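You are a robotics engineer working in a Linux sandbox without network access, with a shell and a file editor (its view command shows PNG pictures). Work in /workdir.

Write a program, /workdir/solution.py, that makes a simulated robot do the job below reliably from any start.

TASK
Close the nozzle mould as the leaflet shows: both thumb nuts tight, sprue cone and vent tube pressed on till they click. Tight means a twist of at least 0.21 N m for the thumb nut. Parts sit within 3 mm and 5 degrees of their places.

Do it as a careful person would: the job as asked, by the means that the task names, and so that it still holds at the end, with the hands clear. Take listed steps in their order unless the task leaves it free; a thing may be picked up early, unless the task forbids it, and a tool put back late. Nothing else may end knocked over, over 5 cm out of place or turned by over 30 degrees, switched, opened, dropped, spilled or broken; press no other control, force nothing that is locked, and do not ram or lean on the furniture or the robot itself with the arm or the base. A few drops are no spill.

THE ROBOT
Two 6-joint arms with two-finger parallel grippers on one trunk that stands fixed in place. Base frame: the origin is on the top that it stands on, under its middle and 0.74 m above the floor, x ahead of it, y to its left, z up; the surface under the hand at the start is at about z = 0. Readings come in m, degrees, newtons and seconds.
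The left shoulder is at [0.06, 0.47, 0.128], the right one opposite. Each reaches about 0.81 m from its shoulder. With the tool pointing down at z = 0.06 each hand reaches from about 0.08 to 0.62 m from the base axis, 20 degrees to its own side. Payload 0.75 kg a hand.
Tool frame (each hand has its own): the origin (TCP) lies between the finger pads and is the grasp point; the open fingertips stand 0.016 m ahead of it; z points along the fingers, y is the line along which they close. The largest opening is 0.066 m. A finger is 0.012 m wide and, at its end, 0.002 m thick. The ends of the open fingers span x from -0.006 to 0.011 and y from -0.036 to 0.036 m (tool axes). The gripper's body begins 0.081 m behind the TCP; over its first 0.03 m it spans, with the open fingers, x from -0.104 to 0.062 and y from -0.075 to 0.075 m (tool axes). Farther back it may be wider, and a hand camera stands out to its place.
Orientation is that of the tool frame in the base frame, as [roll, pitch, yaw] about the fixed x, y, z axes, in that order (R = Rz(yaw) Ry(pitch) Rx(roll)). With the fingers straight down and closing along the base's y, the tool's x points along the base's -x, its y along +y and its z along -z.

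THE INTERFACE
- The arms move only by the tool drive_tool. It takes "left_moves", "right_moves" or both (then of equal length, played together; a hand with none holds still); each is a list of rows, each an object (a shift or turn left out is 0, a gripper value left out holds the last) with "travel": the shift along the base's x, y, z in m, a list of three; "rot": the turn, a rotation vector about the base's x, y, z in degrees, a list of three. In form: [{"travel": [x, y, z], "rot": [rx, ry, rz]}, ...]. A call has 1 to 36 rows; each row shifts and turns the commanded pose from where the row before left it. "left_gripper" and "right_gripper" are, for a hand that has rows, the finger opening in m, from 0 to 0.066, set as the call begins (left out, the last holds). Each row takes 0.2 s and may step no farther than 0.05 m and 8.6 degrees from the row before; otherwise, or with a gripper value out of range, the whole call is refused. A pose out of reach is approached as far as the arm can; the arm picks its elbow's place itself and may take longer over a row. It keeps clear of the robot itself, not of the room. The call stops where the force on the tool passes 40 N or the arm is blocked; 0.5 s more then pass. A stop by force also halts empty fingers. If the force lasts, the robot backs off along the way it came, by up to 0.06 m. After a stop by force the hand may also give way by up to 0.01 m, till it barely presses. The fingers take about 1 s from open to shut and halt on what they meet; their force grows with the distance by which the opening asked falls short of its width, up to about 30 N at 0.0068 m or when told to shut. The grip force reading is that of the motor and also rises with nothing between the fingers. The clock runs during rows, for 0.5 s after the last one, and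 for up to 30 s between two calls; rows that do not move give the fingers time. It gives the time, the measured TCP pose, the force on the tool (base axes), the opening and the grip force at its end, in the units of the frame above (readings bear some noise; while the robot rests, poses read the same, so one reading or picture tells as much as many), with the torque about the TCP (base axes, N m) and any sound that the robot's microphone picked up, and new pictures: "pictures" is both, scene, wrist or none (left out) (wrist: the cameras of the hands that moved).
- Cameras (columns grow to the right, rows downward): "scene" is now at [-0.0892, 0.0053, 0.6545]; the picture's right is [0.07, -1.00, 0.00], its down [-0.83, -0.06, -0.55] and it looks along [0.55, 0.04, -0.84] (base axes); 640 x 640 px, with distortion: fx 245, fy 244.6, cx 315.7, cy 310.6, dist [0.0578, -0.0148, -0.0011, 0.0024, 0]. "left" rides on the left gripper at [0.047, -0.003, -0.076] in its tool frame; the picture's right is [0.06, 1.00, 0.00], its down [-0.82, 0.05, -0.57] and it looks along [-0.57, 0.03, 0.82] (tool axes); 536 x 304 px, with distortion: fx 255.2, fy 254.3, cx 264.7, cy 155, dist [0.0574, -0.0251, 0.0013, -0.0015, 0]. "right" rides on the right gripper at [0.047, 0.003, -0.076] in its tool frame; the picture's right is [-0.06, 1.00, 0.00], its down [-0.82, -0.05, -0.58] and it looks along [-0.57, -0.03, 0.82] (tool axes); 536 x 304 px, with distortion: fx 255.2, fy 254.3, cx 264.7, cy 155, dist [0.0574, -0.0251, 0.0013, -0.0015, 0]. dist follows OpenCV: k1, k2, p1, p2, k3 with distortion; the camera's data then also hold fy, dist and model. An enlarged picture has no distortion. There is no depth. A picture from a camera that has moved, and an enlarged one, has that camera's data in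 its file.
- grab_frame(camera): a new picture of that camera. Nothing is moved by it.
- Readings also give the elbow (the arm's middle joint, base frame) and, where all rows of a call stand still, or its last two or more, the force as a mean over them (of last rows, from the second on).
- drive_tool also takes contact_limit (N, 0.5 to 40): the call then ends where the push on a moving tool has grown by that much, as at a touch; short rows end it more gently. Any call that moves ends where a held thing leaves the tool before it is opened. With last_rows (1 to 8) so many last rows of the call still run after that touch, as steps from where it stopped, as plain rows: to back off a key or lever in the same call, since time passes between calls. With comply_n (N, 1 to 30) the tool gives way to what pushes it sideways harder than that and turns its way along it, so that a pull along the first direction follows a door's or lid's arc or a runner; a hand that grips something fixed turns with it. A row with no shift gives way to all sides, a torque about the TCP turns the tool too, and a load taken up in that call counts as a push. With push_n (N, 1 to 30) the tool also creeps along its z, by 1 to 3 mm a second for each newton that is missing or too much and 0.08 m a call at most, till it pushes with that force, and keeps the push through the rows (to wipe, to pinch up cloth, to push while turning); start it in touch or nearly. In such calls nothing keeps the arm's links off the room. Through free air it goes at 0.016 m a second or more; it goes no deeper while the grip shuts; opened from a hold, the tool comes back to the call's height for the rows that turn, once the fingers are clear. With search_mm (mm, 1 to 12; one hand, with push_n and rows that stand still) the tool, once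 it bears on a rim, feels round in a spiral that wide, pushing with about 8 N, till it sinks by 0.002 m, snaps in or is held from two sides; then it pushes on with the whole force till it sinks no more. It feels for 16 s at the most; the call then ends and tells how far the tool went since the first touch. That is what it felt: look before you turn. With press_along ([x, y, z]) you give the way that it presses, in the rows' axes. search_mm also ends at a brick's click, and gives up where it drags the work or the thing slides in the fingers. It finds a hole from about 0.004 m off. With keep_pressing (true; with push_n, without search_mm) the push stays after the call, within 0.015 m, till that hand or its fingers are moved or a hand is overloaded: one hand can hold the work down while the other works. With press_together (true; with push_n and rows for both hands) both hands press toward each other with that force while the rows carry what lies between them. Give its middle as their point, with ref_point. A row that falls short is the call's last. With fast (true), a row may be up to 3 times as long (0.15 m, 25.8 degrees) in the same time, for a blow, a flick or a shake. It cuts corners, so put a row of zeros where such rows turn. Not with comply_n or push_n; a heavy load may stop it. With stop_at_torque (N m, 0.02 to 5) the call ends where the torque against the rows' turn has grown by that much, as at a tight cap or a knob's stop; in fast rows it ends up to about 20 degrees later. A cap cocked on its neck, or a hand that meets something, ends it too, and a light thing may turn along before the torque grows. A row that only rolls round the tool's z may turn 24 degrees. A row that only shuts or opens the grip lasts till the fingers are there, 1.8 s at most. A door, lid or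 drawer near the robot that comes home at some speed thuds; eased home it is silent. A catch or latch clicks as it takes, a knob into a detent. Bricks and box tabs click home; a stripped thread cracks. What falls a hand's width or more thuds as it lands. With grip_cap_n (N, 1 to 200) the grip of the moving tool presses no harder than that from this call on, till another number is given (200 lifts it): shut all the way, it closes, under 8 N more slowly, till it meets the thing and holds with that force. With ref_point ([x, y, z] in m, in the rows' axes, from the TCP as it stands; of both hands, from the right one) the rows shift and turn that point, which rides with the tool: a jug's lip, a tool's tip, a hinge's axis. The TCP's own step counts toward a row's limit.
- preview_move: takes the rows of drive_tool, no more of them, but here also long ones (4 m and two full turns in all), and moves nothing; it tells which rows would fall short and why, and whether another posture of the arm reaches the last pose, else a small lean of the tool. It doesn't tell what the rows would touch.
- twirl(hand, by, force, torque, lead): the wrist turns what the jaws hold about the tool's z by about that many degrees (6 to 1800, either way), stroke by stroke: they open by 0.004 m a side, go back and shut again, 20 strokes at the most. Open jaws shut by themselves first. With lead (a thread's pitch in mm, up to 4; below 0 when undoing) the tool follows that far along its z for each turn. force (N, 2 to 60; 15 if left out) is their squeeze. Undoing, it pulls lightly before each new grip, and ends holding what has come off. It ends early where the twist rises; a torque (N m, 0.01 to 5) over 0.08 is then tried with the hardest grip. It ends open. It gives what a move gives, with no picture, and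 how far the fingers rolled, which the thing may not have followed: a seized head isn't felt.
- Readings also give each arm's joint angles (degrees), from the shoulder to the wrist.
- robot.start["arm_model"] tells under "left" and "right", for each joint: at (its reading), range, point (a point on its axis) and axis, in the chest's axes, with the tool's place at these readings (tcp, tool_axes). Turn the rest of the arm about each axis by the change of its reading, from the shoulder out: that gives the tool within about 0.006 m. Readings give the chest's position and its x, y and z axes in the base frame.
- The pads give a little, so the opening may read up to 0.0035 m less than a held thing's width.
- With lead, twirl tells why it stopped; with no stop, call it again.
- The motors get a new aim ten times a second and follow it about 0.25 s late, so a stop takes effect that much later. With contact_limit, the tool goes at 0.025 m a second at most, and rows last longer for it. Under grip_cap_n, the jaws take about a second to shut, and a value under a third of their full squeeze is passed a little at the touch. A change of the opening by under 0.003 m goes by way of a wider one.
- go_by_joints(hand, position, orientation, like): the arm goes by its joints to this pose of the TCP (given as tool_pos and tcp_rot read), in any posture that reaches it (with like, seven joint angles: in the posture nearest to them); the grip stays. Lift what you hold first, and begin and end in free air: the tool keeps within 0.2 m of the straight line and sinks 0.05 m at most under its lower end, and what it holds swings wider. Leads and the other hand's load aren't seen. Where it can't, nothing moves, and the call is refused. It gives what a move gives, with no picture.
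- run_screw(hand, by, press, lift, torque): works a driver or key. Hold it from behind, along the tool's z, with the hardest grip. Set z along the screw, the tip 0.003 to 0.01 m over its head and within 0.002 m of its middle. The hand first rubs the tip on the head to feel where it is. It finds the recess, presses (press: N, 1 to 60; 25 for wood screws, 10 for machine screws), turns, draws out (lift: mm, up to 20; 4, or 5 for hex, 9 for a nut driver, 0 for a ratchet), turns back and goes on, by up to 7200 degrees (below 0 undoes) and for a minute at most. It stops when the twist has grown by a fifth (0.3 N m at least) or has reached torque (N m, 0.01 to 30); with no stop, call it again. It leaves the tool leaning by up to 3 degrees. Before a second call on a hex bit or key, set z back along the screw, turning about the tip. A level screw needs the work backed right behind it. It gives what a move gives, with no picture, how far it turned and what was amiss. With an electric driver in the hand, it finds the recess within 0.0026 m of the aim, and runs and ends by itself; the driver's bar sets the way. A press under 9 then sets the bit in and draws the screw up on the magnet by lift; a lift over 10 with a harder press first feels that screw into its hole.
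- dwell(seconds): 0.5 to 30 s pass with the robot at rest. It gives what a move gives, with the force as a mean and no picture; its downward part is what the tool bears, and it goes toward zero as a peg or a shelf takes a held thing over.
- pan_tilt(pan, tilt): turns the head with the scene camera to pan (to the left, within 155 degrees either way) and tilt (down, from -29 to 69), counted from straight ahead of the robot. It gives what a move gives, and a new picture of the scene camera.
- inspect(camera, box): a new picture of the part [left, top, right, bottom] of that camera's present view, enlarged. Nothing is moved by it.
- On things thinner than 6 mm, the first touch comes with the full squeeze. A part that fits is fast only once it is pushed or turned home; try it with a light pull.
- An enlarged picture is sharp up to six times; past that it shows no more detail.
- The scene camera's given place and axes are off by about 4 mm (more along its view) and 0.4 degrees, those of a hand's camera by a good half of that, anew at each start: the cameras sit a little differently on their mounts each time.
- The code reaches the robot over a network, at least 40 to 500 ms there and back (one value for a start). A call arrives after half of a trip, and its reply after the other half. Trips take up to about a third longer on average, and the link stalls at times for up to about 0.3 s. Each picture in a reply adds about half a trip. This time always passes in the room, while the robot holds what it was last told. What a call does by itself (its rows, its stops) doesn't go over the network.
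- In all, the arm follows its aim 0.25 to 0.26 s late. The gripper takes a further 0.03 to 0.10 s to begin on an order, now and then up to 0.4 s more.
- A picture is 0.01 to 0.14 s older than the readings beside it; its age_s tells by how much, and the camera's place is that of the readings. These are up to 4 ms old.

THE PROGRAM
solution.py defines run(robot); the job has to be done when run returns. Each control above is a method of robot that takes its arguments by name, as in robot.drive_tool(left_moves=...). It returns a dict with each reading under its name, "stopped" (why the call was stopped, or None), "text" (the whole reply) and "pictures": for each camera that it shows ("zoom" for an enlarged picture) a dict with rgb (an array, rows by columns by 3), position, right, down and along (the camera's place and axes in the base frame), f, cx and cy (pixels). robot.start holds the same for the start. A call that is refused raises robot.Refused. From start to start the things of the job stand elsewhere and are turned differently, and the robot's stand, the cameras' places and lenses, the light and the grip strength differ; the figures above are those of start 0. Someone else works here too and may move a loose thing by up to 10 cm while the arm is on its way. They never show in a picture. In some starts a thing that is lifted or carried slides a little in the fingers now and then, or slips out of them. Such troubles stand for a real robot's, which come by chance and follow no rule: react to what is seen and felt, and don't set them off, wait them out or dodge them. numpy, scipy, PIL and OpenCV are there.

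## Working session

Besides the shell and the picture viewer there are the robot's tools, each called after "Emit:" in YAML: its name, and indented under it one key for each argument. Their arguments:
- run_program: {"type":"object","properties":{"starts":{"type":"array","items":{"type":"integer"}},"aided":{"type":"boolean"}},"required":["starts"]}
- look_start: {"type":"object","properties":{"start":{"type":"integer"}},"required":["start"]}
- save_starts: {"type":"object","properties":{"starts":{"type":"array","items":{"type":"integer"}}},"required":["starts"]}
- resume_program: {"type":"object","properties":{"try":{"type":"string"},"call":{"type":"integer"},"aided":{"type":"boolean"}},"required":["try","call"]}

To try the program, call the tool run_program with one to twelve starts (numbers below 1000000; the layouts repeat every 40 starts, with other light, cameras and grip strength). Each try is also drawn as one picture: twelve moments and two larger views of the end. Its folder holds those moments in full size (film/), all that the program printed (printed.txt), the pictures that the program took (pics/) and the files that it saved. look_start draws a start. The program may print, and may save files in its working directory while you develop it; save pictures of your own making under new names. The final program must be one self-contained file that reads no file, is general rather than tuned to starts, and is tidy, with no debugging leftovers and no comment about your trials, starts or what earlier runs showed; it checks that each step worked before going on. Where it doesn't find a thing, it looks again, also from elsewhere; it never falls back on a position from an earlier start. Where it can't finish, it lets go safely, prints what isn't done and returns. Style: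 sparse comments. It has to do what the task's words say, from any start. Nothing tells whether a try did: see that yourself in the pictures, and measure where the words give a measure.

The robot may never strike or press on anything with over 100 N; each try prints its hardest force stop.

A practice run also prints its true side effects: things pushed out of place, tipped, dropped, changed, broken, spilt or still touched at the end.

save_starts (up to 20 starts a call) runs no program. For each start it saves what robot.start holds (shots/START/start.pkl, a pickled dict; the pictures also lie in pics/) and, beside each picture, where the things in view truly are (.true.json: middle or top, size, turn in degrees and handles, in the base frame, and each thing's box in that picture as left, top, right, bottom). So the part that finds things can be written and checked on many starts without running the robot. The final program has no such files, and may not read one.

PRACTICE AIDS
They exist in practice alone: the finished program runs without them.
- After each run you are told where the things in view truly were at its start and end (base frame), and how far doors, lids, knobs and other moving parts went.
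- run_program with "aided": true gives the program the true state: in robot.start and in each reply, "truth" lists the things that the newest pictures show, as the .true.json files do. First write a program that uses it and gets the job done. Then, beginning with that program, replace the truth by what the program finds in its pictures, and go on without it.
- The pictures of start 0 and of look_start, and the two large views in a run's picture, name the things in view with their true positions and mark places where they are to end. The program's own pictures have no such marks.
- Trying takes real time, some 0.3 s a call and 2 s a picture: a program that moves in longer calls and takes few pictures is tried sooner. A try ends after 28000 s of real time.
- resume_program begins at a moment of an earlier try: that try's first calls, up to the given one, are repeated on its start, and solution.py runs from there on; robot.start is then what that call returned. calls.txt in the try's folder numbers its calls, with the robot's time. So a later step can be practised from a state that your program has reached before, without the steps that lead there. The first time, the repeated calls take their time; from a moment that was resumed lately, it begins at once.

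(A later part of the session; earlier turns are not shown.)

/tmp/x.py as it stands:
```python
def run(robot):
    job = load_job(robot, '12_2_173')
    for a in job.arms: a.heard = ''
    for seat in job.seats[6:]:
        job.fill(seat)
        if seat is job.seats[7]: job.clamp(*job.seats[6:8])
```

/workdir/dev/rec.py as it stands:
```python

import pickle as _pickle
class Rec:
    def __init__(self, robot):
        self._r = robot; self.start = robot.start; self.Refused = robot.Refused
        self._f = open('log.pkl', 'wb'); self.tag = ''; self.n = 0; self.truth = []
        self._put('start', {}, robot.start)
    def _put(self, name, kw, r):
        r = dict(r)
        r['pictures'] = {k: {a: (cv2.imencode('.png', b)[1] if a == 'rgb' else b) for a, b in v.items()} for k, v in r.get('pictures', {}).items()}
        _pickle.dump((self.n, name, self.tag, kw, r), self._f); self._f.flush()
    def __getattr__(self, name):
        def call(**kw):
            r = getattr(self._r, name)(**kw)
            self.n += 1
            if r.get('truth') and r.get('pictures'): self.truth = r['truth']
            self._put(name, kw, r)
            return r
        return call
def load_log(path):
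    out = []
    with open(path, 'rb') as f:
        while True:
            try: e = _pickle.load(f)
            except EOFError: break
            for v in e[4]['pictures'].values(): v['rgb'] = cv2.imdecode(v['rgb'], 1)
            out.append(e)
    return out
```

Emit:
run_program:
  starts: [53,56,61,62,63,64,65,71,32,38,119,149]
  aided: true

```text
start 53: the program ran to its end; ended at 1208 s after 421 calls; force stops 0; side effects: none; picture: runs/024_start53/film.png
truly, at the start (base frame, m): oval core middle [0.223, 0.085, 0.025], turned -30.0 degrees; mould half middle [0.16, 0.208, 0.028], turned 32.0 degrees; flange clip middle [0.286, -0.194, 0.022], turned 26.0 degrees; mould half middle [0.337, 0.303, 0.028], turned 103.0 degrees; flange clip middle [0.255, -0.059, 0.022], turned -1.0 degrees; mould lid middle [0.5, 0.323, 0.01], turned -107.0 degrees; thumb nut middle [0.454, 0.102, 0.008], turned 85.0 degrees; thumb nut middle [0.326, -0.081, 0.008], turned -127.0 degrees; sprue cone middle [0.434, -0.021, 0.019], turned 34.0 degrees; vent tube middle [0.38, -0.331, 0.02], turned 74.0 degrees; mould base plate middle [0.33, 0.1, 0.048], turned -90.0 degrees; leaflet middle [0.601, -0.006, 0.133], turned -92.0 degrees
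truly, at the end (base frame, m): mould half middle [0.357, 0.099, 0.042], turned -90.0 degrees; flange clip middle [0.329, 0.039, 0.036], turned -90.0 degrees; mould half middle [0.302, 0.1, 0.042], turned 90.0 degrees; flange clip middle [0.33, 0.16, 0.036], turned 89.0 degrees; mould lid middle [0.329, 0.099, 0.08], turned -90.0 degrees; thumb nut middle [0.33, 0.178, 0.088], turned -150.0 degrees; thumb nut middle [0.329, 0.021, 0.088], turned -52.0 degrees; sprue cone middle [0.329, 0.119, 0.099], turned 111.0 degrees; vent tube middle [0.329, 0.073, 0.1], turned -165.0 degrees; spoke cross middle [0.39, -0.945, 0.006], turned -45.0 degrees; casting resin can middle [0.69, 0.65, 0.061], turned -70.0 degrees

start 56: the program ran to its end; ended at 1104 s after 418 calls; force stops 0; side effects: none; picture: runs/024_start56/film.png
truly, at the start (base frame, m): oval core middle [0.36, -0.173, 0.025], turned -94.0 degrees; mould half middle [0.411, 0.365, 0.028], turned -10.0 degrees; flange clip middle [0.528, -0.104, 0.022], turned -18.0 degrees; mould half middle [0.172, 0.177, 0.028], turned 118.0 degrees; flange clip middle [0.37, -0.319, 0.022], turned -82.0 degrees; mould lid middle [0.323, 0.49, 0.01], turned -24.0 degrees; thumb nut middle [0.39, -0.094, 0.008], turned 65.0 degrees; thumb nut middle [0.313, 0.0, 0.008], turned -147.0 degrees; sprue cone middle [0.46, 0.077, 0.019], turned 87.0 degrees; vent tube middle [0.174, 0.082, 0.02], turned 71.0 degrees; mould base plate middle [0.33, 0.15, 0.048], turned -90.0 degrees; leaflet middle [0.645, 0.165, 0.133], turned -84.0 degrees
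truly, at the end (base frame, m): mould half middle [0.303, 0.15, 0.042], turned 90.0 degrees; flange clip middle [0.331, 0.21, 0.036], turned 90.0 degrees; mould half middle [0.357, 0.15, 0.042], turned -90.0 degrees; flange clip middle [0.329, 0.09, 0.036], turned -90.0 degrees; mould lid middle [0.33, 0.15, 0.08], turned -90.0 degrees; thumb nut middle [0.33, 0.071, 0.088], turned 133.0 degrees; thumb nut middle [0.33, 0.228, 0.088], turned -114.0 degrees; sprue cone middle [0.33, 0.17, 0.099], turned 134.0 degrees; vent tube middle [0.33, 0.124, 0.1], turned -169.0 degrees; spoke cross middle [0.39, -0.895, 0.006], turned -45.0 degrees

start 61: the program ran to its end; ended at 1102 s after 416 calls; force stops 0; side effects: none; picture: runs/024_start61/film.png
truly, at the start (base frame, m): oval core middle [0.403, -0.111, 0.025], turned 137.0 degrees; mould half middle [0.433, 0.518, 0.028], turned -16.0 degrees; flange clip middle [0.345, -0.022, 0.022], turned -81.0 degrees; mould half middle [0.319, 0.355, 0.028], turned 71.0 degrees; flange clip middle [0.472, -0.046, 0.022], turned 86.0 degrees; mould lid middle [0.469, 0.162, 0.01], turned 86.0 degrees; thumb nut middle [0.175, -0.235, 0.008], turned -166.0 degrees; thumb nut middle [0.26, -0.066, 0.008], turned -32.0 degrees; sprue cone middle [0.195, -0.03, 0.019], turned 103.0 degrees; vent tube middle [0.29, 0.004, 0.02], turned 14.0 degrees; mould base plate middle [0.33, 0.15, 0.048], turned -90.0 degrees; leaflet middle [0.654, 0.159, 0.133], turned -87.0 degrees
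truly, at the end (base frame, m): mould half middle [0.303, 0.15, 0.042], turned 90.0 degrees; flange clip middle [0.33, 0.211, 0.036], turned 90.0 degrees; mould half middle [0.357, 0.15, 0.042], turned -90.0 degrees; flange clip middle [0.329, 0.089, 0.036], turned -90.0 degrees; mould lid middle [0.33, 0.149, 0.08], turned -90.0 degrees; thumb nut middle [0.33, 0.071, 0.088], turned -119.0 degrees; thumb nut middle [0.33, 0.228, 0.088], turned -11.0 degrees; sprue cone middle [0.33, 0.169, 0.099], turned 170.0 degrees; vent tube middle [0.33, 0.123, 0.1], turned 133.0 degrees; spoke cross middle [0.39, -0.895, 0.006], turned -45.0 degrees

start 62: the program ran to its end; ended at 1164 s after 450 calls; force stops 0; side effects: none; picture: runs/024_start62/film.png
truly, at the start (base frame, m): oval core middle [0.118, 0.051, 0.025], turned -140.0 degrees; mould half middle [0.121, 0.316, 0.028], turned 12.0 degrees; flange clip middle [0.391, -0.21, 0.022], turned 168.0 degrees; mould half middle [0.175, 0.186, 0.028], turned -67.0 degrees; flange clip middle [0.358, -0.27, 0.022], turned -163.0 degrees; mould lid middle [0.475, 0.217, 0.01], turned 86.0 degrees; thumb nut middle [0.451, -0.019, 0.008], turned 17.0 degrees; thumb nut middle [0.386, -0.16, 0.008], turned -99.0 degrees; sprue cone middle [0.227, -0.063, 0.019], turned -108.0 degrees; vent tube middle [0.182, -0.301, 0.02], turned -42.0 degrees; mould base plate middle [0.33, 0.05, 0.048], turned -90.0 degrees; leaflet middle [0.645, 0.06, 0.133], turned -90.0 degrees
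truly, at the end (base frame, m): mould half middle [0.303, 0.05, 0.042], turned 90.0 degrees; flange clip middle [0.33, 0.111, 0.036], turned 90.0 degrees; mould half middle [0.357, 0.05, 0.042], turned -90.0 degrees; flange clip middle [0.331, -0.01, 0.036], turned -90.0 degrees; mould lid middle [0.329, 0.049, 0.08], turned -90.0 degrees; thumb nut middle [0.33, 0.128, 0.088], turned 136.0 degrees; thumb nut middle [0.33, -0.029, 0.088], turned -157.0 degrees; sprue cone middle [0.329, 0.069, 0.099], turned -35.0 degrees; vent tube middle [0.329, 0.023, 0.1], turned 82.0 degrees; casting resin can middle [0.69, 0.6, 0.061], turned -70.0 degrees
left clip: the clip is not where it was

start 63: the program ran to its end; ended at 1215 s after 411 calls; force stops 0; side effects: none; picture: runs/024_start63/film.png
truly, at the start (base frame, m): oval core middle [0.243, -0.213, 0.025], turned 74.0 degrees; mould half middle [0.123, 0.318, 0.028], turned -51.0 degrees; flange clip middle [0.107, -0.233, 0.022], turned -133.0 degrees; mould half middle [0.29, 0.39, 0.028], turned 74.0 degrees; flange clip middle [0.13, 0.16, 0.022], turned -163.0 degrees; mould lid middle [0.402, 0.389, 0.01], turned -86.0 degrees; thumb nut middle [0.465, -0.217, 0.008], turned -26.0 degrees; thumb nut middle [0.233, -0.002, 0.008], turned 162.0 degrees; sprue cone middle [0.418, 0.133, 0.019], turned 41.0 degrees; vent tube middle [0.418, -0.107, 0.02], turned -165.0 degrees; mould base plate middle [0.28, 0.15, 0.048], turned -90.0 degrees; leaflet middle [0.611, 0.115, 0.133], turned -88.0 degrees
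truly, at the end (base frame, m): mould half middle [0.307, 0.149, 0.042], turned -91.0 degrees; flange clip middle [0.279, 0.089, 0.036], turned -90.0 degrees; mould half middle [0.253, 0.15, 0.042], turned 89.0 degrees; flange clip middle [0.281, 0.21, 0.036], turned 90.0 degrees; mould lid middle [0.281, 0.149, 0.08], turned -90.0 degrees; thumb nut middle [0.28, 0.071, 0.088], turned 25.0 degrees; thumb nut middle [0.28, 0.228, 0.088], turned -151.0 degrees; sprue cone middle [0.281, 0.169, 0.099], turned 90.0 degrees; vent tube middle [0.281, 0.123, 0.1], turned -36.0 degrees; spoke cross middle [0.34, -0.895, 0.006], turned -45.0 degrees; casting resin can middle [0.64, 0.7, 0.061], turned -70.0 degrees

start 64: the program ran to its end; ended at 1326 s after 487 calls; force stops 0; side effects: none; picture: runs/024_start64/film.png
truly, at the start (base frame, m): oval core middle [0.272, -0.008, 0.025], turned -4.0 degrees; mould half middle [0.317, 0.408, 0.028], turned -84.0 degrees; flange clip middle [0.459, -0.126, 0.022], turned -97.0 degrees; mould half middle [0.159, 0.234, 0.028], turned 172.0 degrees; flange clip middle [0.531, -0.239, 0.022], turned 160.0 degrees; mould lid middle [0.459, 0.331, 0.01], turned -86.0 degrees; thumb nut middle [0.274, -0.25, 0.008], turned 162.0 degrees; thumb nut middle [0.51, 0.179, 0.008], turned 171.0 degrees; sprue cone middle [0.103, 0.079, 0.019], turned 64.0 degrees; vent tube middle [0.49, -0.167, 0.02], turned 173.0 degrees; mould base plate middle [0.33, 0.15, 0.048], turned -90.0 degrees; leaflet middle [0.655, 0.152, 0.133], turned -89.0 degrees
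truly, at the end (base frame, m): mould half middle [0.303, 0.15, 0.042], turned 90.0 degrees; flange clip middle [0.329, 0.21, 0.036], turned 90.0 degrees; mould half middle [0.357, 0.15, 0.042], turned -90.0 degrees; flange clip middle [0.329, 0.088, 0.036], turned -90.0 degrees; mould lid middle [0.33, 0.15, 0.08], turned -90.0 degrees; thumb nut middle [0.33, 0.071, 0.088], turned -157.0 degrees; thumb nut middle [0.33, 0.228, 0.088], turned -161.0 degrees; sprue cone middle [0.33, 0.17, 0.099], turned 144.0 degrees; vent tube middle [0.331, 0.124, 0.1], turned -77.0 degrees; spoke cross middle [0.39, -0.895, 0.006], turned -45.0 degrees
far half: the left arm was stopped on its way: stopped in row 9 (left hand): the held thing left the tool; the commanded pose is now the measured one

start 65: the program ran to its end; ended at 1333 s after 483 calls; force stops 0; side effects: none; picture: runs/024_start65/film.png
truly, at the start (base frame, m): oval core middle [0.295, -0.346, 0.025], turned 74.0 degrees; mould half middle [0.234, 0.32, 0.028], turned -145.0 degrees; flange clip middle [0.42, -0.257, 0.022], turned 42.0 degrees; mould half middle [0.134, 0.114, 0.028], turned 121.0 degrees; flange clip middle [0.282, -0.125, 0.022], turned -149.0 degrees; mould lid middle [0.419, 0.296, 0.01], turned -109.0 degrees; thumb nut middle [0.252, -0.273, 0.008], turned -79.0 degrees; thumb nut middle [0.415, -0.146, 0.008], turned 128.0 degrees; sprue cone middle [0.556, -0.296, 0.019], turned -136.0 degrees; vent tube middle [0.332, -0.138, 0.02], turned 113.0 degrees; casting resin can middle [0.69, 0.6, 0.061], turned -70.0 degrees
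truly, at the end (base frame, m): mould half middle [0.303, 0.05, 0.042], turned 90.0 degrees; flange clip middle [0.331, -0.009, 0.036], turned -90.0 degrees; mould half middle [0.357, 0.05, 0.042], turned -90.0 degrees; flange clip middle [0.33, 0.111, 0.036], turned 90.0 degrees; mould lid middle [0.33, 0.05, 0.08], turned -90.0 degrees; thumb nut middle [0.33, -0.029, 0.088], turned -157.0 degrees; thumb nut middle [0.33, 0.128, 0.088], turned -117.0 degrees; sprue cone middle [0.33, 0.07, 0.099], turned -55.0 degrees; vent tube middle [0.33, 0.024, 0.1], turned -132.0 degrees; casting resin can middle [0.69, 0.6, 0.061], turned -70.0 degrees
core: the core is not where it was

start 71: the program ran to its end; ended at 1434 s after 504 calls; force stops 0; side effects: none; picture: runs/024_start71/film.png
truly, at the start (base frame, m): oval core middle [0.408, -0.076, 0.025], turned 16.0 degrees; mould half middle [0.082, 0.113, 0.028], turned 27.0 degrees; flange clip middle [0.304, -0.177, 0.022], turned -124.0 degrees; mould half middle [0.174, 0.332, 0.028], turned -39.0 degrees; flange clip middle [0.202, -0.247, 0.022], turned 122.0 degrees; mould lid middle [0.398, 0.248, 0.01], turned -91.0 degrees; thumb nut middle [0.28, -0.051, 0.008], turned 15.0 degrees; thumb nut middle [0.263, -0.282, 0.008], turned -109.0 degrees; sprue cone middle [0.159, -0.163, 0.019], turned 42.0 degrees; vent tube middle [0.211, -0.081, 0.02], turned 80.0 degrees; mould base plate middle [0.28, 0.15, 0.048], turned -90.0 degrees; leaflet middle [0.559, 0.238, 0.133], turned -85.0 degrees
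truly, at the end (base frame, m): mould half middle [0.307, 0.15, 0.042], turned -90.0 degrees; flange clip middle [0.281, 0.21, 0.036], turned 90.0 degrees; mould half middle [0.253, 0.151, 0.042], turned 90.0 degrees; flange clip middle [0.279, 0.089, 0.036], turned -90.0 degrees; mould lid middle [0.279, 0.151, 0.08], turned -90.0 degrees; thumb nut middle [0.28, 0.229, 0.088], turned 63.0 degrees; thumb nut middle [0.28, 0.072, 0.088], turned -84.0 degrees; sprue cone middle [0.279, 0.171, 0.099], turned 134.0 degrees; vent tube middle [0.279, 0.125, 0.1], turned -169.0 degrees; spoke cross middle [0.34, -0.895, 0.006], turned -45.0 degrees; casting resin can middle [0.64, 0.7, 0.061], turned -70.0 degrees
far half: the left arm was stopped on its way: stopped in row 9 (left hand): the held thing left the tool; the commanded pose is now the measured one
right nut: the nut is not where it was

start 32: the program ran to its end; ended at 1109 s after 418 calls; force stops 0; side effects: none; picture: runs/024_start32/film.png
truly, at the start (base frame, m): oval core middle [0.49, 0.049, 0.025], turned -88.0 degrees; mould half middle [0.185, 0.111, 0.028], turned 32.0 degrees; flange clip middle [0.146, -0.002, 0.022], turned -83.0 degrees; mould half middle [0.274, 0.391, 0.028], turned 116.0 degrees; flange clip middle [0.186, -0.204, 0.022], turned 22.0 degrees; mould lid middle [0.456, 0.418, 0.01], turned -95.0 degrees; thumb nut middle [0.42, -0.005, 0.008], turned -5.0 degrees; thumb nut middle [0.216, -0.029, 0.008], turned -42.0 degrees; sprue cone middle [0.547, -0.217, 0.019], turned -10.0 degrees; vent tube middle [0.424, -0.085, 0.02], turned 167.0 degrees; mould base plate middle [0.33, 0.15, 0.048], turned -90.0 degrees; leaflet middle [0.643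, 0.208, 0.133], turned -85.0 degrees
truly, at the end (base frame, m): mould half middle [0.357, 0.15, 0.042], turned -90.0 degrees; flange clip middle [0.331, 0.21, 0.036], turned 90.0 degrees; mould half middle [0.303, 0.15, 0.042], turned 90.0 degrees; flange clip middle [0.329, 0.089, 0.036], turned -90.0 degrees; mould lid middle [0.329, 0.15, 0.08], turned -90.0 degrees; thumb nut middle [0.33, 0.228, 0.088], turned 64.0 degrees; thumb nut middle [0.33, 0.071, 0.088], turned -11.0 degrees; sprue cone middle [0.329, 0.17, 0.099], turned 69.0 degrees; vent tube middle [0.329, 0.124, 0.1], turned -82.0 degrees; spoke cross middle [0.39, -0.895, 0.006], turned -45.0 degrees

start 38: the program ran to its end; ended at 1060 s after 425 calls; force stops 0; side effects: none; picture: runs/024_start38/film.png
truly, at the start (base frame, m): oval core middle [0.281, -0.031, 0.025], turned -3.0 degrees; mould half middle [0.194, 0.217, 0.028], turned 134.0 degrees; flange clip middle [0.403, -0.162, 0.022], turned -99.0 degrees; mould half middle [0.364, 0.513, 0.028], turned 138.0 degrees; flange clip middle [0.432, -0.059, 0.022], turned 175.0 degrees; mould lid middle [0.435, 0.197, 0.01], turned -86.0 degrees; thumb nut middle [0.159, 0.11, 0.008], turned 47.0 degrees; thumb nut middle [0.311, -0.224, 0.008], turned -178.0 degrees; sprue cone middle [0.486, -0.052, 0.019], turned 12.0 degrees; vent tube middle [0.079, 0.124, 0.02], turned -165.0 degrees; mould base plate middle [0.33, 0.15, 0.048], turned -90.0 degrees; leaflet middle [0.644, 0.148, 0.133], turned -89.0 degrees
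truly, at the end (base frame, m): mould half middle [0.357, 0.15, 0.042], turned -90.0 degrees; flange clip middle [0.329, 0.09, 0.036], turned -90.0 degrees; mould half middle [0.303, 0.15, 0.042], turned 90.0 degrees; flange clip middle [0.331, 0.211, 0.036], turned 89.0 degrees; mould lid middle [0.329, 0.151, 0.08], turned -90.0 degrees; thumb nut middle [0.33, 0.228, 0.088], turned 101.0 degrees; thumb nut middle [0.33, 0.071, 0.088], turned 175.0 degrees; sprue cone middle [0.329, 0.171, 0.099], turned 84.0 degrees; vent tube middle [0.329, 0.125, 0.1], turned -40.0 degrees; spoke cross middle [0.39, -0.895, 0.006], turned -45.0 degrees

start 119: the program ran to its end; ended at 1171 s after 442 calls; force stops 0; side effects: none; picture: runs/024_start119/film.png
truly, at the start (base frame, m): oval core middle [0.23, -0.298, 0.025], turned -135.0 degrees; mould half middle [0.259, 0.403, 0.028], turned 3.0 degrees; flange clip middle [0.36, -0.101, 0.022], turned 116.0 degrees; mould half middle [0.445, 0.167, 0.028], turned 84.0 degrees; flange clip middle [0.075, -0.157, 0.022], turned 55.0 degrees; mould lid middle [0.471, 0.459, 0.01], turned 36.0 degrees; thumb nut middle [0.127, 0.058, 0.008], turned -38.0 degrees; thumb nut middle [0.35, -0.028, 0.008], turned 45.0 degrees; sprue cone middle [0.438, -0.07, 0.019], turned -77.0 degrees; vent tube middle [0.303, -0.038, 0.02], turned -176.0 degrees; mould base plate middle [0.33, 0.15, 0.048], turned -90.0 degrees; leaflet middle [0.605, 0.09, 0.133], turned -92.0 degrees
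truly, at the end (base frame, m): mould half middle [0.303, 0.15, 0.042], turned 90.0 degrees; flange clip middle [0.331, 0.21, 0.036], turned 90.0 degrees; mould half middle [0.357, 0.15, 0.042], turned -90.0 degrees; flange clip middle [0.331, 0.089, 0.036], turned -90.0 degrees; mould lid middle [0.329, 0.15, 0.08], turned -90.0 degrees; thumb nut middle [0.33, 0.228, 0.088], turned -12.0 degrees; thumb nut middle [0.33, 0.071, 0.088], turned -10.0 degrees; sprue cone middle [0.329, 0.17, 0.099], turned 0.0 degrees; vent tube middle [0.329, 0.124, 0.1], turned -67.0 degrees; spoke cross middle [0.39, -0.895, 0.006], turned -45.0 degrees; casting resin can middle [0.69, 0.7, 0.061], turned -70.0 degrees

start 149: the program ran to its end; ended at 1292 s after 496 calls; force stops 0; side effects: none; picture: runs/024_start149/film.png
truly, at the start (base frame, m): oval core middle [0.473, -0.147, 0.025], turned 83.0 degrees; mould half middle [0.162, 0.07, 0.028], turned -117.0 degrees; flange clip middle [0.31, -0.028, 0.022], turned 128.0 degrees; mould half middle [0.436, 0.156, 0.028], turned -84.0 degrees; flange clip middle [0.535, -0.192, 0.022], turned -10.0 degrees; mould lid middle [0.351, 0.359, 0.01], turned 146.0 degrees; thumb nut middle [0.209, -0.209, 0.008], turned 158.0 degrees; thumb nut middle [0.493, -0.027, 0.008], turned -101.0 degrees; sprue cone middle [0.309, -0.1, 0.019], turned 170.0 degrees; vent tube middle [0.363, -0.205, 0.02], turned 115.0 degrees; mould base plate middle [0.33, 0.15, 0.048], turned -90.0 degrees; leaflet middle [0.639, 0.158, 0.133], turned -91.0 degrees
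truly, at the end (base frame, m): mould half middle [0.357, 0.149, 0.042], turned -90.0 degrees; flange clip middle [0.33, 0.21, 0.036], turned 90.0 degrees; mould half middle [0.303, 0.15, 0.042], turned 90.0 degrees; flange clip middle [0.329, 0.09, 0.036], turned -90.0 degrees; mould lid middle [0.33, 0.15, 0.08], turned -90.0 degrees; thumb nut middle [0.33, 0.071, 0.088], turned -159.0 degrees; thumb nut middle [0.33, 0.228, 0.088], turned -41.0 degrees; sprue cone middle [0.33, 0.17, 0.099], turned -112.0 degrees; vent tube middle [0.33, 0.124, 0.1], turned -131.0 degrees; spoke cross middle [0.39, -0.895, 0.006], turned -45.0 degrees; casting resin can middle [0.69, 0.7, 0.061], turned -70.0 degrees
far half: the half is not where it was
```

```bash
cd /workdir && ls && cat build.sh && wc -l src/*.py dev/*.py && cp -r src old/src_024
```

```text
__pycache__
build.sh
dev
mont.py
old
pics
runs
shots
solution.py
src
start0
states
cd /workdir; cat src/*.py dev/rec.py dev/hook.py > solution.py; for x in "$@"; do if [ -f "dev/$x.py" ]; then cat "dev/$x.py" >> solution.py; else echo "$x" >> solution.py; fi; done; python3 -m py_compile solution.py
    89 src/a_head.py
    56 src/b_kin.py
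   128 src/c_mesh.py
   135 src/d_parts.py
   257 src/e_vis.py
   147 src/f_find.py
   261 src/g_arm.py
   287 src/h_bench.py
   243 src/i_handle.py
   294 src/j_job.py
    61 dev/arm0.py
    46 dev/dimfit.py
    31 dev/drop.py
     6 dev/ed.py
    27 dev/exp1.py
    48 dev/exp2.py
    22 dev/exp3.py
    18 dev/exp4.py
    41 dev/fingerfit.py
    20 dev/fric.py
    46 dev/hook.py
    17 dev/joints.py
    17 dev/kin1.py
    24 dev/kin2.py
    44 dev/lib.py
    21 dev/lookall.py
    16 dev/lookstate.py
    45 dev/params.py
    12 dev/pickstat.py
    28 dev/rec.py
    31 dev/replay.py
    26 dev/slide.py
    22 dev/stair.py
    25 dev/t_fallen.py
    17 dev/t_find.py
    11 dev/t_looks.py
     7 dev/t_looks2.py
    20 dev/t_mount.py
    37 dev/t_plan.py
  2683 total
```

```bash
cd /workdir && cat src/a_head.py src/b_kin.py src/c_mesh.py src/d_parts.py
```

```text
"""Closes the nozzle mould: core, halves, clips, lid, thumb nuts, sprue cone, vent tube."""
from functools import cached_property
from itertools import product

import cv2
import numpy as np
from scipy.spatial import ConvexHull

MM = 1e-3
DEG = np.pi / 180
X, Y, Z = np.eye(3)


# ---------------------------------------------------------------- poses

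def rot(v):
    return cv2.Rodrigues(np.asarray(v, float))[0]


def rotvec(R):
    v = np.array([R[2, 1] - R[1, 2], R[0, 2] - R[2, 0], R[1, 0] - R[0, 1]]) / 2
    s, c = np.linalg.norm(v), (np.trace(R[:3, :3]) - 1) / 2
    if c < -0.99:
        return cv2.Rodrigues(np.ascontiguousarray(R[:3, :3]))[0].ravel()
    return v if s < 1e-9 else v / s * np.arctan2(s, c)


def euler(degrees):
    roll, pitch, yaw = np.array(degrees) * DEG
    return rot(Z * yaw) @ rot(Y * pitch) @ rot(X * roll)


def pose(p=(0, 0, 0), R=None):
    T = np.eye(4)
    T[:3, 3] = p
    if R is not None:
        T[:3, :3] = R
    return T


def upright(x, y, z=0.0, yaw=0.0):
    return pose((x, y, z), rot(Z * yaw))


def inv(T):
    return pose(-T[:3, :3].T @ T[:3, 3], T[:3, :3].T)


def apply(T, p):
    return np.asarray(p, float) @ T[:3, :3].T + T[:3, 3]


def nudged(T, d):
    return pose(T[:3, 3] + d[:3], rot(d[3:]) @ T[:3, :3])


def shifted(T, v):
    return pose(T[:3, 3] + v, T[:3, :3])


def gap(A, B):
    """The shift and turn that lead from pose B to pose A."""
    return np.concatenate([A[:3, 3] - B[:3, 3], rotvec(A[:3, :3] @ B[:3, :3].T)])


def yaw_of(T):
    return np.arctan2(T[1, 0] - T[0, 1], T[0, 0] + T[1, 1])


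def tilt_of(T):
    return np.arccos(np.clip(T[2, 2], -1, 1))


def wrap(a, period=2 * np.pi):
    return (a + period / 2) % period - period / 2


def norm(v):
    return np.linalg.norm(v, axis=-1)


def unit(v):
    v = np.asarray(v, float)
    return v / np.maximum(norm(v), 1e-12)[..., None]


def pointing_down(heading):
    """Tool axes with the fingers down and the hand camera looking along the heading."""
    return rot(Z * heading) @ np.diag([-1.0, 1.0, -1.0])


# ---------------------------------------------------------------- kinematics

class Linkage:
    """Waist, shoulder, elbow and a spherical wrist; all angles are zero with the arm straight up."""

    def __init__(self, model, chest):
        use = [0, 1, 3, 4, 5, 6]
        point = np.array(model["point"])[use] + chest
        axis = np.array(model["axis"])[use]
        tcp = np.array(model["tcp"]) + chest
        R = np.array(model["tool_axes"]).T
        self.shoulder = point[1]
        self.upper, self.fore, self.hand = norm(point[2] - point[1]), norm(point[4] - point[2]), norm(tcp - point[4])
        self.limits = np.tile([-np.pi, np.pi], (6, 1))
        q = self.solve(pose(tcp, R), margin=0)
        self.sign = np.sign((self.frames(q)[1] * axis).sum(1))
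        self.zero = q - self.sign * np.array(model["at"])[use] * DEG
        self.limits = np.sort(self.zero[:, None] + self.sign[:, None] * np.array(model["range"])[use] * DEG)

    def frames(self, q):
        """Points on the joint axes, the axes, and the tool's pose."""
        R0 = rot(Z * q[0])
        R1 = R0 @ rot(Y * q[1])
        R2 = R1 @ rot(Y * q[2])
        R3 = R2 @ rot(Z * q[3])
        R4 = R3 @ rot(Y * q[4])
        elbow = self.shoulder + R1[:, 2] * self.upper
        wrist = elbow + R2[:, 2] * self.fore
        points = np.array([self.shoulder, self.shoulder, elbow, wrist, wrist, wrist])
        axes = np.array([Z, R0[:, 1], R0[:, 1], R2[:, 2], R3[:, 1], R4[:, 2]])
        return points, axes, pose(wrist + R4[:, 2] * self.hand, R4 @ rot(Z * q[5]))

    def tool(self, q):
        return self.frames(q)[2]

    def jacobian(self, q):
        points, axes, T = self.frames(q)
        return np.vstack([np.cross(axes, T[:3, 3] - points).T, axes.T])

    def solve(self, T, margin=3 * DEG):
        """Elbow-up joint angles for a tool pose, or None."""
        w = T[:3, 3] - T[:3, 2] * self.hand - self.shoulder
        c = (w @ w - self.upper ** 2 - self.fore ** 2) / (2 * self.upper * self.fore)
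        if abs(c) > 1:
            return None
        waist, elbow = np.arctan2(w[1], w[0]), np.arccos(c)
        shoulder = (np.arctan2(np.hypot(w[0], w[1]), w[2])
                    - np.arctan2(self.fore * np.sin(elbow), self.upper + self.fore * c))
        M = (rot(Z * waist) @ rot(Y * (shoulder + elbow))).T @ T[:3, :3]
        q = np.array([waist, shoulder, elbow, np.arctan2(M[1, 2], M[0, 2]),
                      np.arccos(np.clip(M[2, 2], -1, 1)), np.arctan2(M[2, 1], -M[2, 0])])
        if np.any(q < self.limits[:, 0] + margin) or np.any(q > self.limits[:, 1] - margin):
            return None
        return q


# ---------------------------------------------------------------- meshes

def ears(outline):
    """Triangles that fill a counter-clockwise outline."""
    def area(a, b, c):
        return (b[0] - a[0]) * (c[..., 1] - a[1]) - (b[1] - a[1]) * (c[..., 0] - a[0])

    left, out = list(range(len(outline))), []
    while len(left) > 3:
        for k in range(len(left)):
            ear = [left[k - 2], left[k - 1], left[k]]
            a, b, c = outline[ear]
            rest = outline[[i for i in left if i not in ear]]
            inside = np.minimum(np.minimum(area(a, b, rest), area(b, c, rest)), area(c, a, rest)) >= 0
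            if area(a, b, c) > 0 and not inside.any():
                break
        out.append(ear)
        left.remove(ear[1])
    return np.array(out + [left])


def loft(levels, hollow=False, creases=True):
    """Triangles and edges of a stack of (outline, height) in mm; a hollow stack closes on itself."""
    rings = np.array([np.c_[o, np.full(len(o), z)] for o, z in levels]) * MM
    a = rings if hollow else rings[:-1]
    d = np.roll(rings, -1, 0) if hollow else rings[1:]
    b, c = np.roll(a, -1, 1), np.roll(d, -1, 1)
    tris = [np.stack([a, b, c], 2).reshape(-1, 3, 3), np.stack([a, c, d], 2).reshape(-1, 3, 3)]
    faces = np.concatenate([unit(np.cross(c - a, d - b)), (a + b + c + d) / 4], 2)
    if hollow:
        below, above = np.roll(faces, 1, 0), faces
    else:
        fill = ears(rings[len(rings) // 2])
        tris += [rings[0][fill[:, ::-1]], rings[-1][fill]]
        foot, top = (np.tile(np.r_[n, r.mean(0)], (1, len(r), 1)) for n, r in ((-Z, rings[0]), (Z, rings[-1])))
        below, above = np.concatenate([foot, faces]), np.concatenate([faces, top])
    ends = np.concatenate([np.stack([a, d], 2), np.stack([rings, np.roll(rings, -1, 1)], 2)]).reshape(-1, 2, 3)
    sides = np.concatenate([np.stack([np.roll(faces, 1, 1), faces], 2), np.stack([below, above], 2)]).reshape(-1, 2, 6)
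    sharp = ((sides[:, 0, :3] * sides[:, 1, :3]).sum(1) < np.cos(33 * DEG)) & creases
    return np.concatenate(tris), ends, sides[..., :3], sides[..., 3:], sharp


def mark(outline, z):
    """The rim of a hole in a level face."""
    p = np.c_[outline, np.full(len(outline), z)] * MM
    ends = np.stack([p, np.roll(p, -1, 0)], 1)
    return (np.zeros((0, 3, 3)), ends, np.tile(Z if z else -Z, (len(p), 2, 1)),
            np.tile(p.mean(0), (len(p), 2, 1)), np.ones(len(p), bool))


def rect(x0, x1, y0, y1, inset=0.0):
    (x0, x1), (y0, y1) = np.sort([x0, x1]) + [inset, -inset], np.sort([y0, y1]) + [inset, -inset]
    return np.array([[x0, y0], [x1, y0], [x1, y1], [x0, y1]], float)


def oval(a, b, power=2.0, n=32, x=0.0):
    t = np.arange(n) * 2 * np.pi / n
    p = np.c_[np.cos(t), np.sin(t)].round(12)
    return np.sign(p) * np.abs(p) ** (2 / power) * [a, b] + [x, 0]


def block(x0, x1, y0, y1, profile, **kw):
    return loft([(rect(x0, x1, y0, y1, inset), z) for inset, z in profile], **kw)


def lathe(profile, x=0.0, n=32, **kw):
    return loft([(oval(r, r, n=n, x=x), z) for r, z in profile], **kw)


def rounded(z0, z1, r):
    steps = [(r * (1 - np.sin(t)), r * (1 - np.cos(t))) for t in np.linspace(0, np.pi / 2, 4)]
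    return [(i, z0 + h) for i, h in steps] + [(i, z1 - h) for i, h in steps[::-1]]


class Shape:
    def __init__(self, *pieces, turned=False):
        self.turned = turned
        self.tris, self.ends, self.normals, self.beside, self.sharp = (np.concatenate(x) for x in zip(*pieces))
        self.boxes = np.array([[p[0].min((0, 1)), p[0].max((0, 1))] for p in pieces if len(p[0])])
        corners = np.unique(self.tris.reshape(-1, 3), axis=0)
        self.hull = corners[ConvexHull(corners).vertices]
        self.low, self.high = corners.min(0), corners.max(0)
        self.middle = (self.low + self.high) / 2
        self.radius = norm(corners - self.middle).max()

    @cached_property
    def dots(self):
        """Points spread over the surface."""
        mix = np.array([[i, j, 16 - i - j] for i in range(17) for j in range(17 - i)]) / 16
        points = (mix @ self.tris).reshape(-1, 3)
        first = np.unique((points / max(self.radius / 6, 5 * MM)).round(), axis=0, return_index=True)[1]
        return np.vstack([self.hull, points[first]])


class Body:
    def __init__(self, shape, T=None, colour=None):
        self.shape, self.T, self.colour = shape, T, colour

    def at(self, T):
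        return Body(self.shape, T, self.colour)

    @property
    def middle(self):
        return apply(self.T, self.shape.middle)

    @property
    def hull(self):
        return apply(self.T, self.shape.hull)

    def distance(self, points):
        p = apply(inv(self.T), points)[:, None]
        if self.shape.turned:
            p = norm(p[..., :2])[..., None] * X + p * Z
        out = np.maximum(self.shape.boxes[:, 0] - p, p - self.shape.boxes[:, 1])
        return (norm(np.maximum(out, 0)) + np.minimum(out.max(2), 0)).min(1)


def clearance(movers, others, most=0.04):
    """The least distance between two groups of bodies, counted up to a limit."""
    for mover in movers:
        middle = mover.middle
        for other in others:
            if (norm(middle - other.middle) < mover.shape.radius + other.shape.radius + most
                    and other.distance([middle])[0] < mover.shape.radius + most):
                most = min(most, other.distance(apply(mover.T, mover.shape.dots)).min())
    return most


# ---------------------------------------------------------------- the parts, in mm

DECK, STUD, STUD_TOP, SPRUE, VENT = 14.0, 78.5, 96.2, -20.0, 26.0
THREAD, LEAD = 7.5 * MM, 1.25 * MM / (2 * np.pi)


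def plate_shape():
    pieces = [block(-104.25, 104.25, -54.05, 54.05, [(0, 3.1), (0, DECK)]),
              block(-15, 15, -5, 5, [(0, DECK), (0, 27.5), (1.4, 29.1)])]
    fence = [(0, DECK), (0, 20.5), (1.4, 22.1)]
    for s in (1, -1):
        pieces.append(lathe([(4, DECK), (4, STUD_TOP - 1.6), (3, STUD_TOP)], x=s * STUD, n=24))
        pieces.append(block(-54, 54, s * 30.65, s * 38, fence))
        pieces += [block(e * 46.6, e * 54, s * 20, s * 30.65, fence) for e in (1, -1)]
    return Shape(*pieces)


def half_shape():
    outline = np.vstack([[[46, 0], [46, 30], [-46, 30], [-46, 0]], oval(33.9, 17.8, 2.8, 40)[20::-1]])
    flanges = [loft([(rect(s * 46, s * 64, 0, t), z) for t, z in ((9, 0), (9, 48), (6, 54))]) for s in (1, -1)]
    shape = Shape(loft([(outline, 0), (outline, 56)]),
                  block(-6.7, 6.7, 27, 53.5, rounded(14.2, 53.8, 0.7), creases=False), *flanges)
    seams = (norm(np.abs(shape.ends[..., :2]) - [46 * MM, 0]) < 1e-6).all(1)
    shape.normals[seams] = 0
    return shape


def clip_shape():
    side = np.array([[11.5, 15.65], [-11.5, 15.65], [-11.5, 9.6], [4.45, 9.6]])
    return Shape(loft([(np.vstack([side, side[::-1] * [1, -1]]), z) for z in (0, 44)]))


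def spigots():
    return [lathe([(r, 10), (r, 18.6), (r - 0.9, 20), (bore, 20), (bore, 10)], x=x, n=24, hollow=True)
            for x, r, bore in ((SPRUE, 6.85, 4.77), (VENT, 4.35, 2.22))]


def lid_shape():
    holes = [mark(oval(4.85, 4.85, x=x), z) for x in (STUD, -STUD) for z in (0, 10)]
    return Shape(block(-94.9, 94.9, -24.95, 24.95, [(0, 0), (0, 10)]), *spigots(), *holes)


def nut_shape():
    corners = oval(15, 15, n=10)
    head = (corners[:, None] + (np.roll(corners, -1, 0) - corners)[:, None] * np.arange(3)[:, None] / 3).reshape(-1, 2)
    collar, bore = oval(8, 8, n=30), oval(4.24, 4.24, n=30)
    return Shape(loft([(collar, 0), (collar, 5), (head, 5), (head, 16), (bore, 16), (bore, 0)], hollow=True),
                 turned=True)


def cone_shape():
    shape = Shape(lathe([(12.05, 0), (12.05, 12), (21.05, 28), (21.05, 38), (18.87, 38), (18.87, 30), (5, 14.8),
                         (5, 12), (7.2, 12), (7.2, 0)], hollow=True), turned=True)
    shape.boxes = np.array([[[-r, -r, z], [r, r, 38]] for r, z in ((12.05, 0), (16.5, 12), (21.05, 20))]) * MM
    return shape


def leaflet_shape():
    shape = Shape(loft([(rect(-210, 210, -96, 96), 0), (rect(-210, 210, 42, 46), 265)]))
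    shape.boxes = np.array([[[-210, -100 + 0.52 * z, z], [210, 96, z + 19]] for z in range(0, 265, 19)]) * MM
    return shape


SHAPES = {
    "plate": plate_shape(), "half": half_shape(), "clip": clip_shape(), "lid": lid_shape(), "nut": nut_shape(),
    "cone": cone_shape(), "leaflet": leaflet_shape(), "spigots": Shape(*spigots()),
    "core": Shape(loft([(oval(29, 13.05, 2.85, 48), 0), (oval(26, 10.05, 2.85, 48), 50)])),
    "tube": Shape(lathe([(7.82, 0), (7.82, 40), (4.72, 40), (4.72, 0)], hollow=True), turned=True),
}
PAINT = {"core": "green", "half": "orange", "clip": "blue", "nut": "yellow", "tube": "red"}


def finger_shapes(side):
    def piece(*levels):
        return Shape(loft([(rect(x0, x1, side * y0, side * y1), z) for x0, x1, y0, y1, z in levels]))

    return (piece((-18, 17.47, 4.46, 21.5, -29), (-1.77, 8.2, 0, 1.8, 16.7)),
            piece((-26, 18, 9, 30, -81), (-30, 25, 7, 30, -55), (-25, 27, 6.2, 29, -47), (-22, 24, 5.5, 28, -40),
                  (-19.5, 18.8, 4.8, 24, -33), (-17.8, 17.3, 4.5, 21.3, -28.5)))


FINGERS = {side: finger_shapes(side) for side in (1, -1)}
PALM = Shape(*[block(x0, x1, -y, y, [(0, z0), (0, z1)]) for x0, x1, y, z0, z1 in (
    (-38, 28, 75, -114, -81), (28, 66, 12, -96, -71), (-104, -38, 24, -150, -81), (-38, 28, 33, -225, -114))])
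LIMB = Shape(block(-30, 30, -35, 35, [(0, -20), (0, 325)]))
MAST = [Body(Shape(lathe([(50, 0), (50, 12)], n=12), lathe([(36, 12), (36, 45)], n=12), turned=True), np.eye(4)),
        Body(Shape(lathe([(22, 0), (22, 500)], n=12), turned=True), pose(R=rot(-Y * 10 * DEG)))]
FOOT = Shape(lathe([(100, 0), (100, 80)], n=12), lathe([(55, 80), (55, 150)], n=12), turned=True)

# the turn after which a part looks the same
PERIOD = {"plate": 180, "core": 180, "nut": 36, "cone": 1, "tube": 1}
# the sides that a fallen part may lie on, grouped by the number of turns that stand it up
SIDES = {"core": [[(0, 1, 0.06), (1, 0, 0.06)], [Z]],
         "half": [[-Y, (0, 0.517, -0.856)], [Z, (0.85, -0.53, 0), (-0.85, -0.53, 0)],
                  [(0.513, 0.858, 0), (-0.513, 0.858, 0)], [Y]],
         "clip": [[X, -X, Y, -Y]], "lid": [[Z]], "nut": [[X, Y], [Z]],
         "cone": [[(0.952, 0, -0.306), X], [Z]], "tube": [[X]]}


def swing(a, b):
    """The least turn that takes one direction to another."""
    axis = np.cross(a, b)
    return rot((unit(axis) if norm(axis) > 1e-9 else X) * np.arctan2(norm(axis), np.dot(a, b)))


class Part(Body):
    def __init__(self, kind):
        super().__init__(SHAPES[kind], None, PAINT.get(kind))
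        self.kind, self.period = kind, PERIOD.get(kind, 360) * DEG
        self.round = self.shape.turned
        self.seat = None
        middle = pose(self.shape.middle)
        flips = [middle @ pose(R=rot(X * a)) @ inv(middle) for a in (0, np.pi)[:1 + (kind in ("clip", "tube"))]]
        self.twins = np.array([flip @ upright(0, 0, 0, yaw) for flip in flips
                               for yaw in np.arange(0, 359 * DEG, max(self.period, 15 * DEG))])
        self.rests = [(turns, self.landed(pose(R=swing(down, -Z)) @ inv(middle)))
                      for turns, sides in enumerate([[-Z]] + SIDES.get(kind, [])) for down in sides]

    def landed(self, T):
        return shifted(T, -Z * apply(T, self.shape.hull)[:, 2].min())

    @property
    def flat(self):
        return self.nearest_rest(self.T)[0] < 0.1 * DEG and abs(self.hull[:, 2].min()) < 0.1 * MM

    def nearest_rest(self, T):
        """The angle from a pose to the nearest way of lying, the turns that stand this up, and its pose."""
        if self.period < 2 * DEG and abs(T[2, 2]) < 0.9:
            T = T @ upright(0, 0, 0, np.arctan2(-T[2, 1], -T[2, 0]))
        cosine, turns, V, rest = max(((V[2, :3] @ rest[2, :3], turns, V, rest) for V in T @ self.twins
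                                      for turns, rest in self.rests), key=lambda s: round(s[0], 9))
        R = swing(V[:3, :3] @ rest[2, :3], Z) @ V[:3, :3]
        return np.arccos(min(cosine, 1)), turns, self.landed(pose(apply(V, self.shape.middle), R) @ pose(-self.shape.middle))
```

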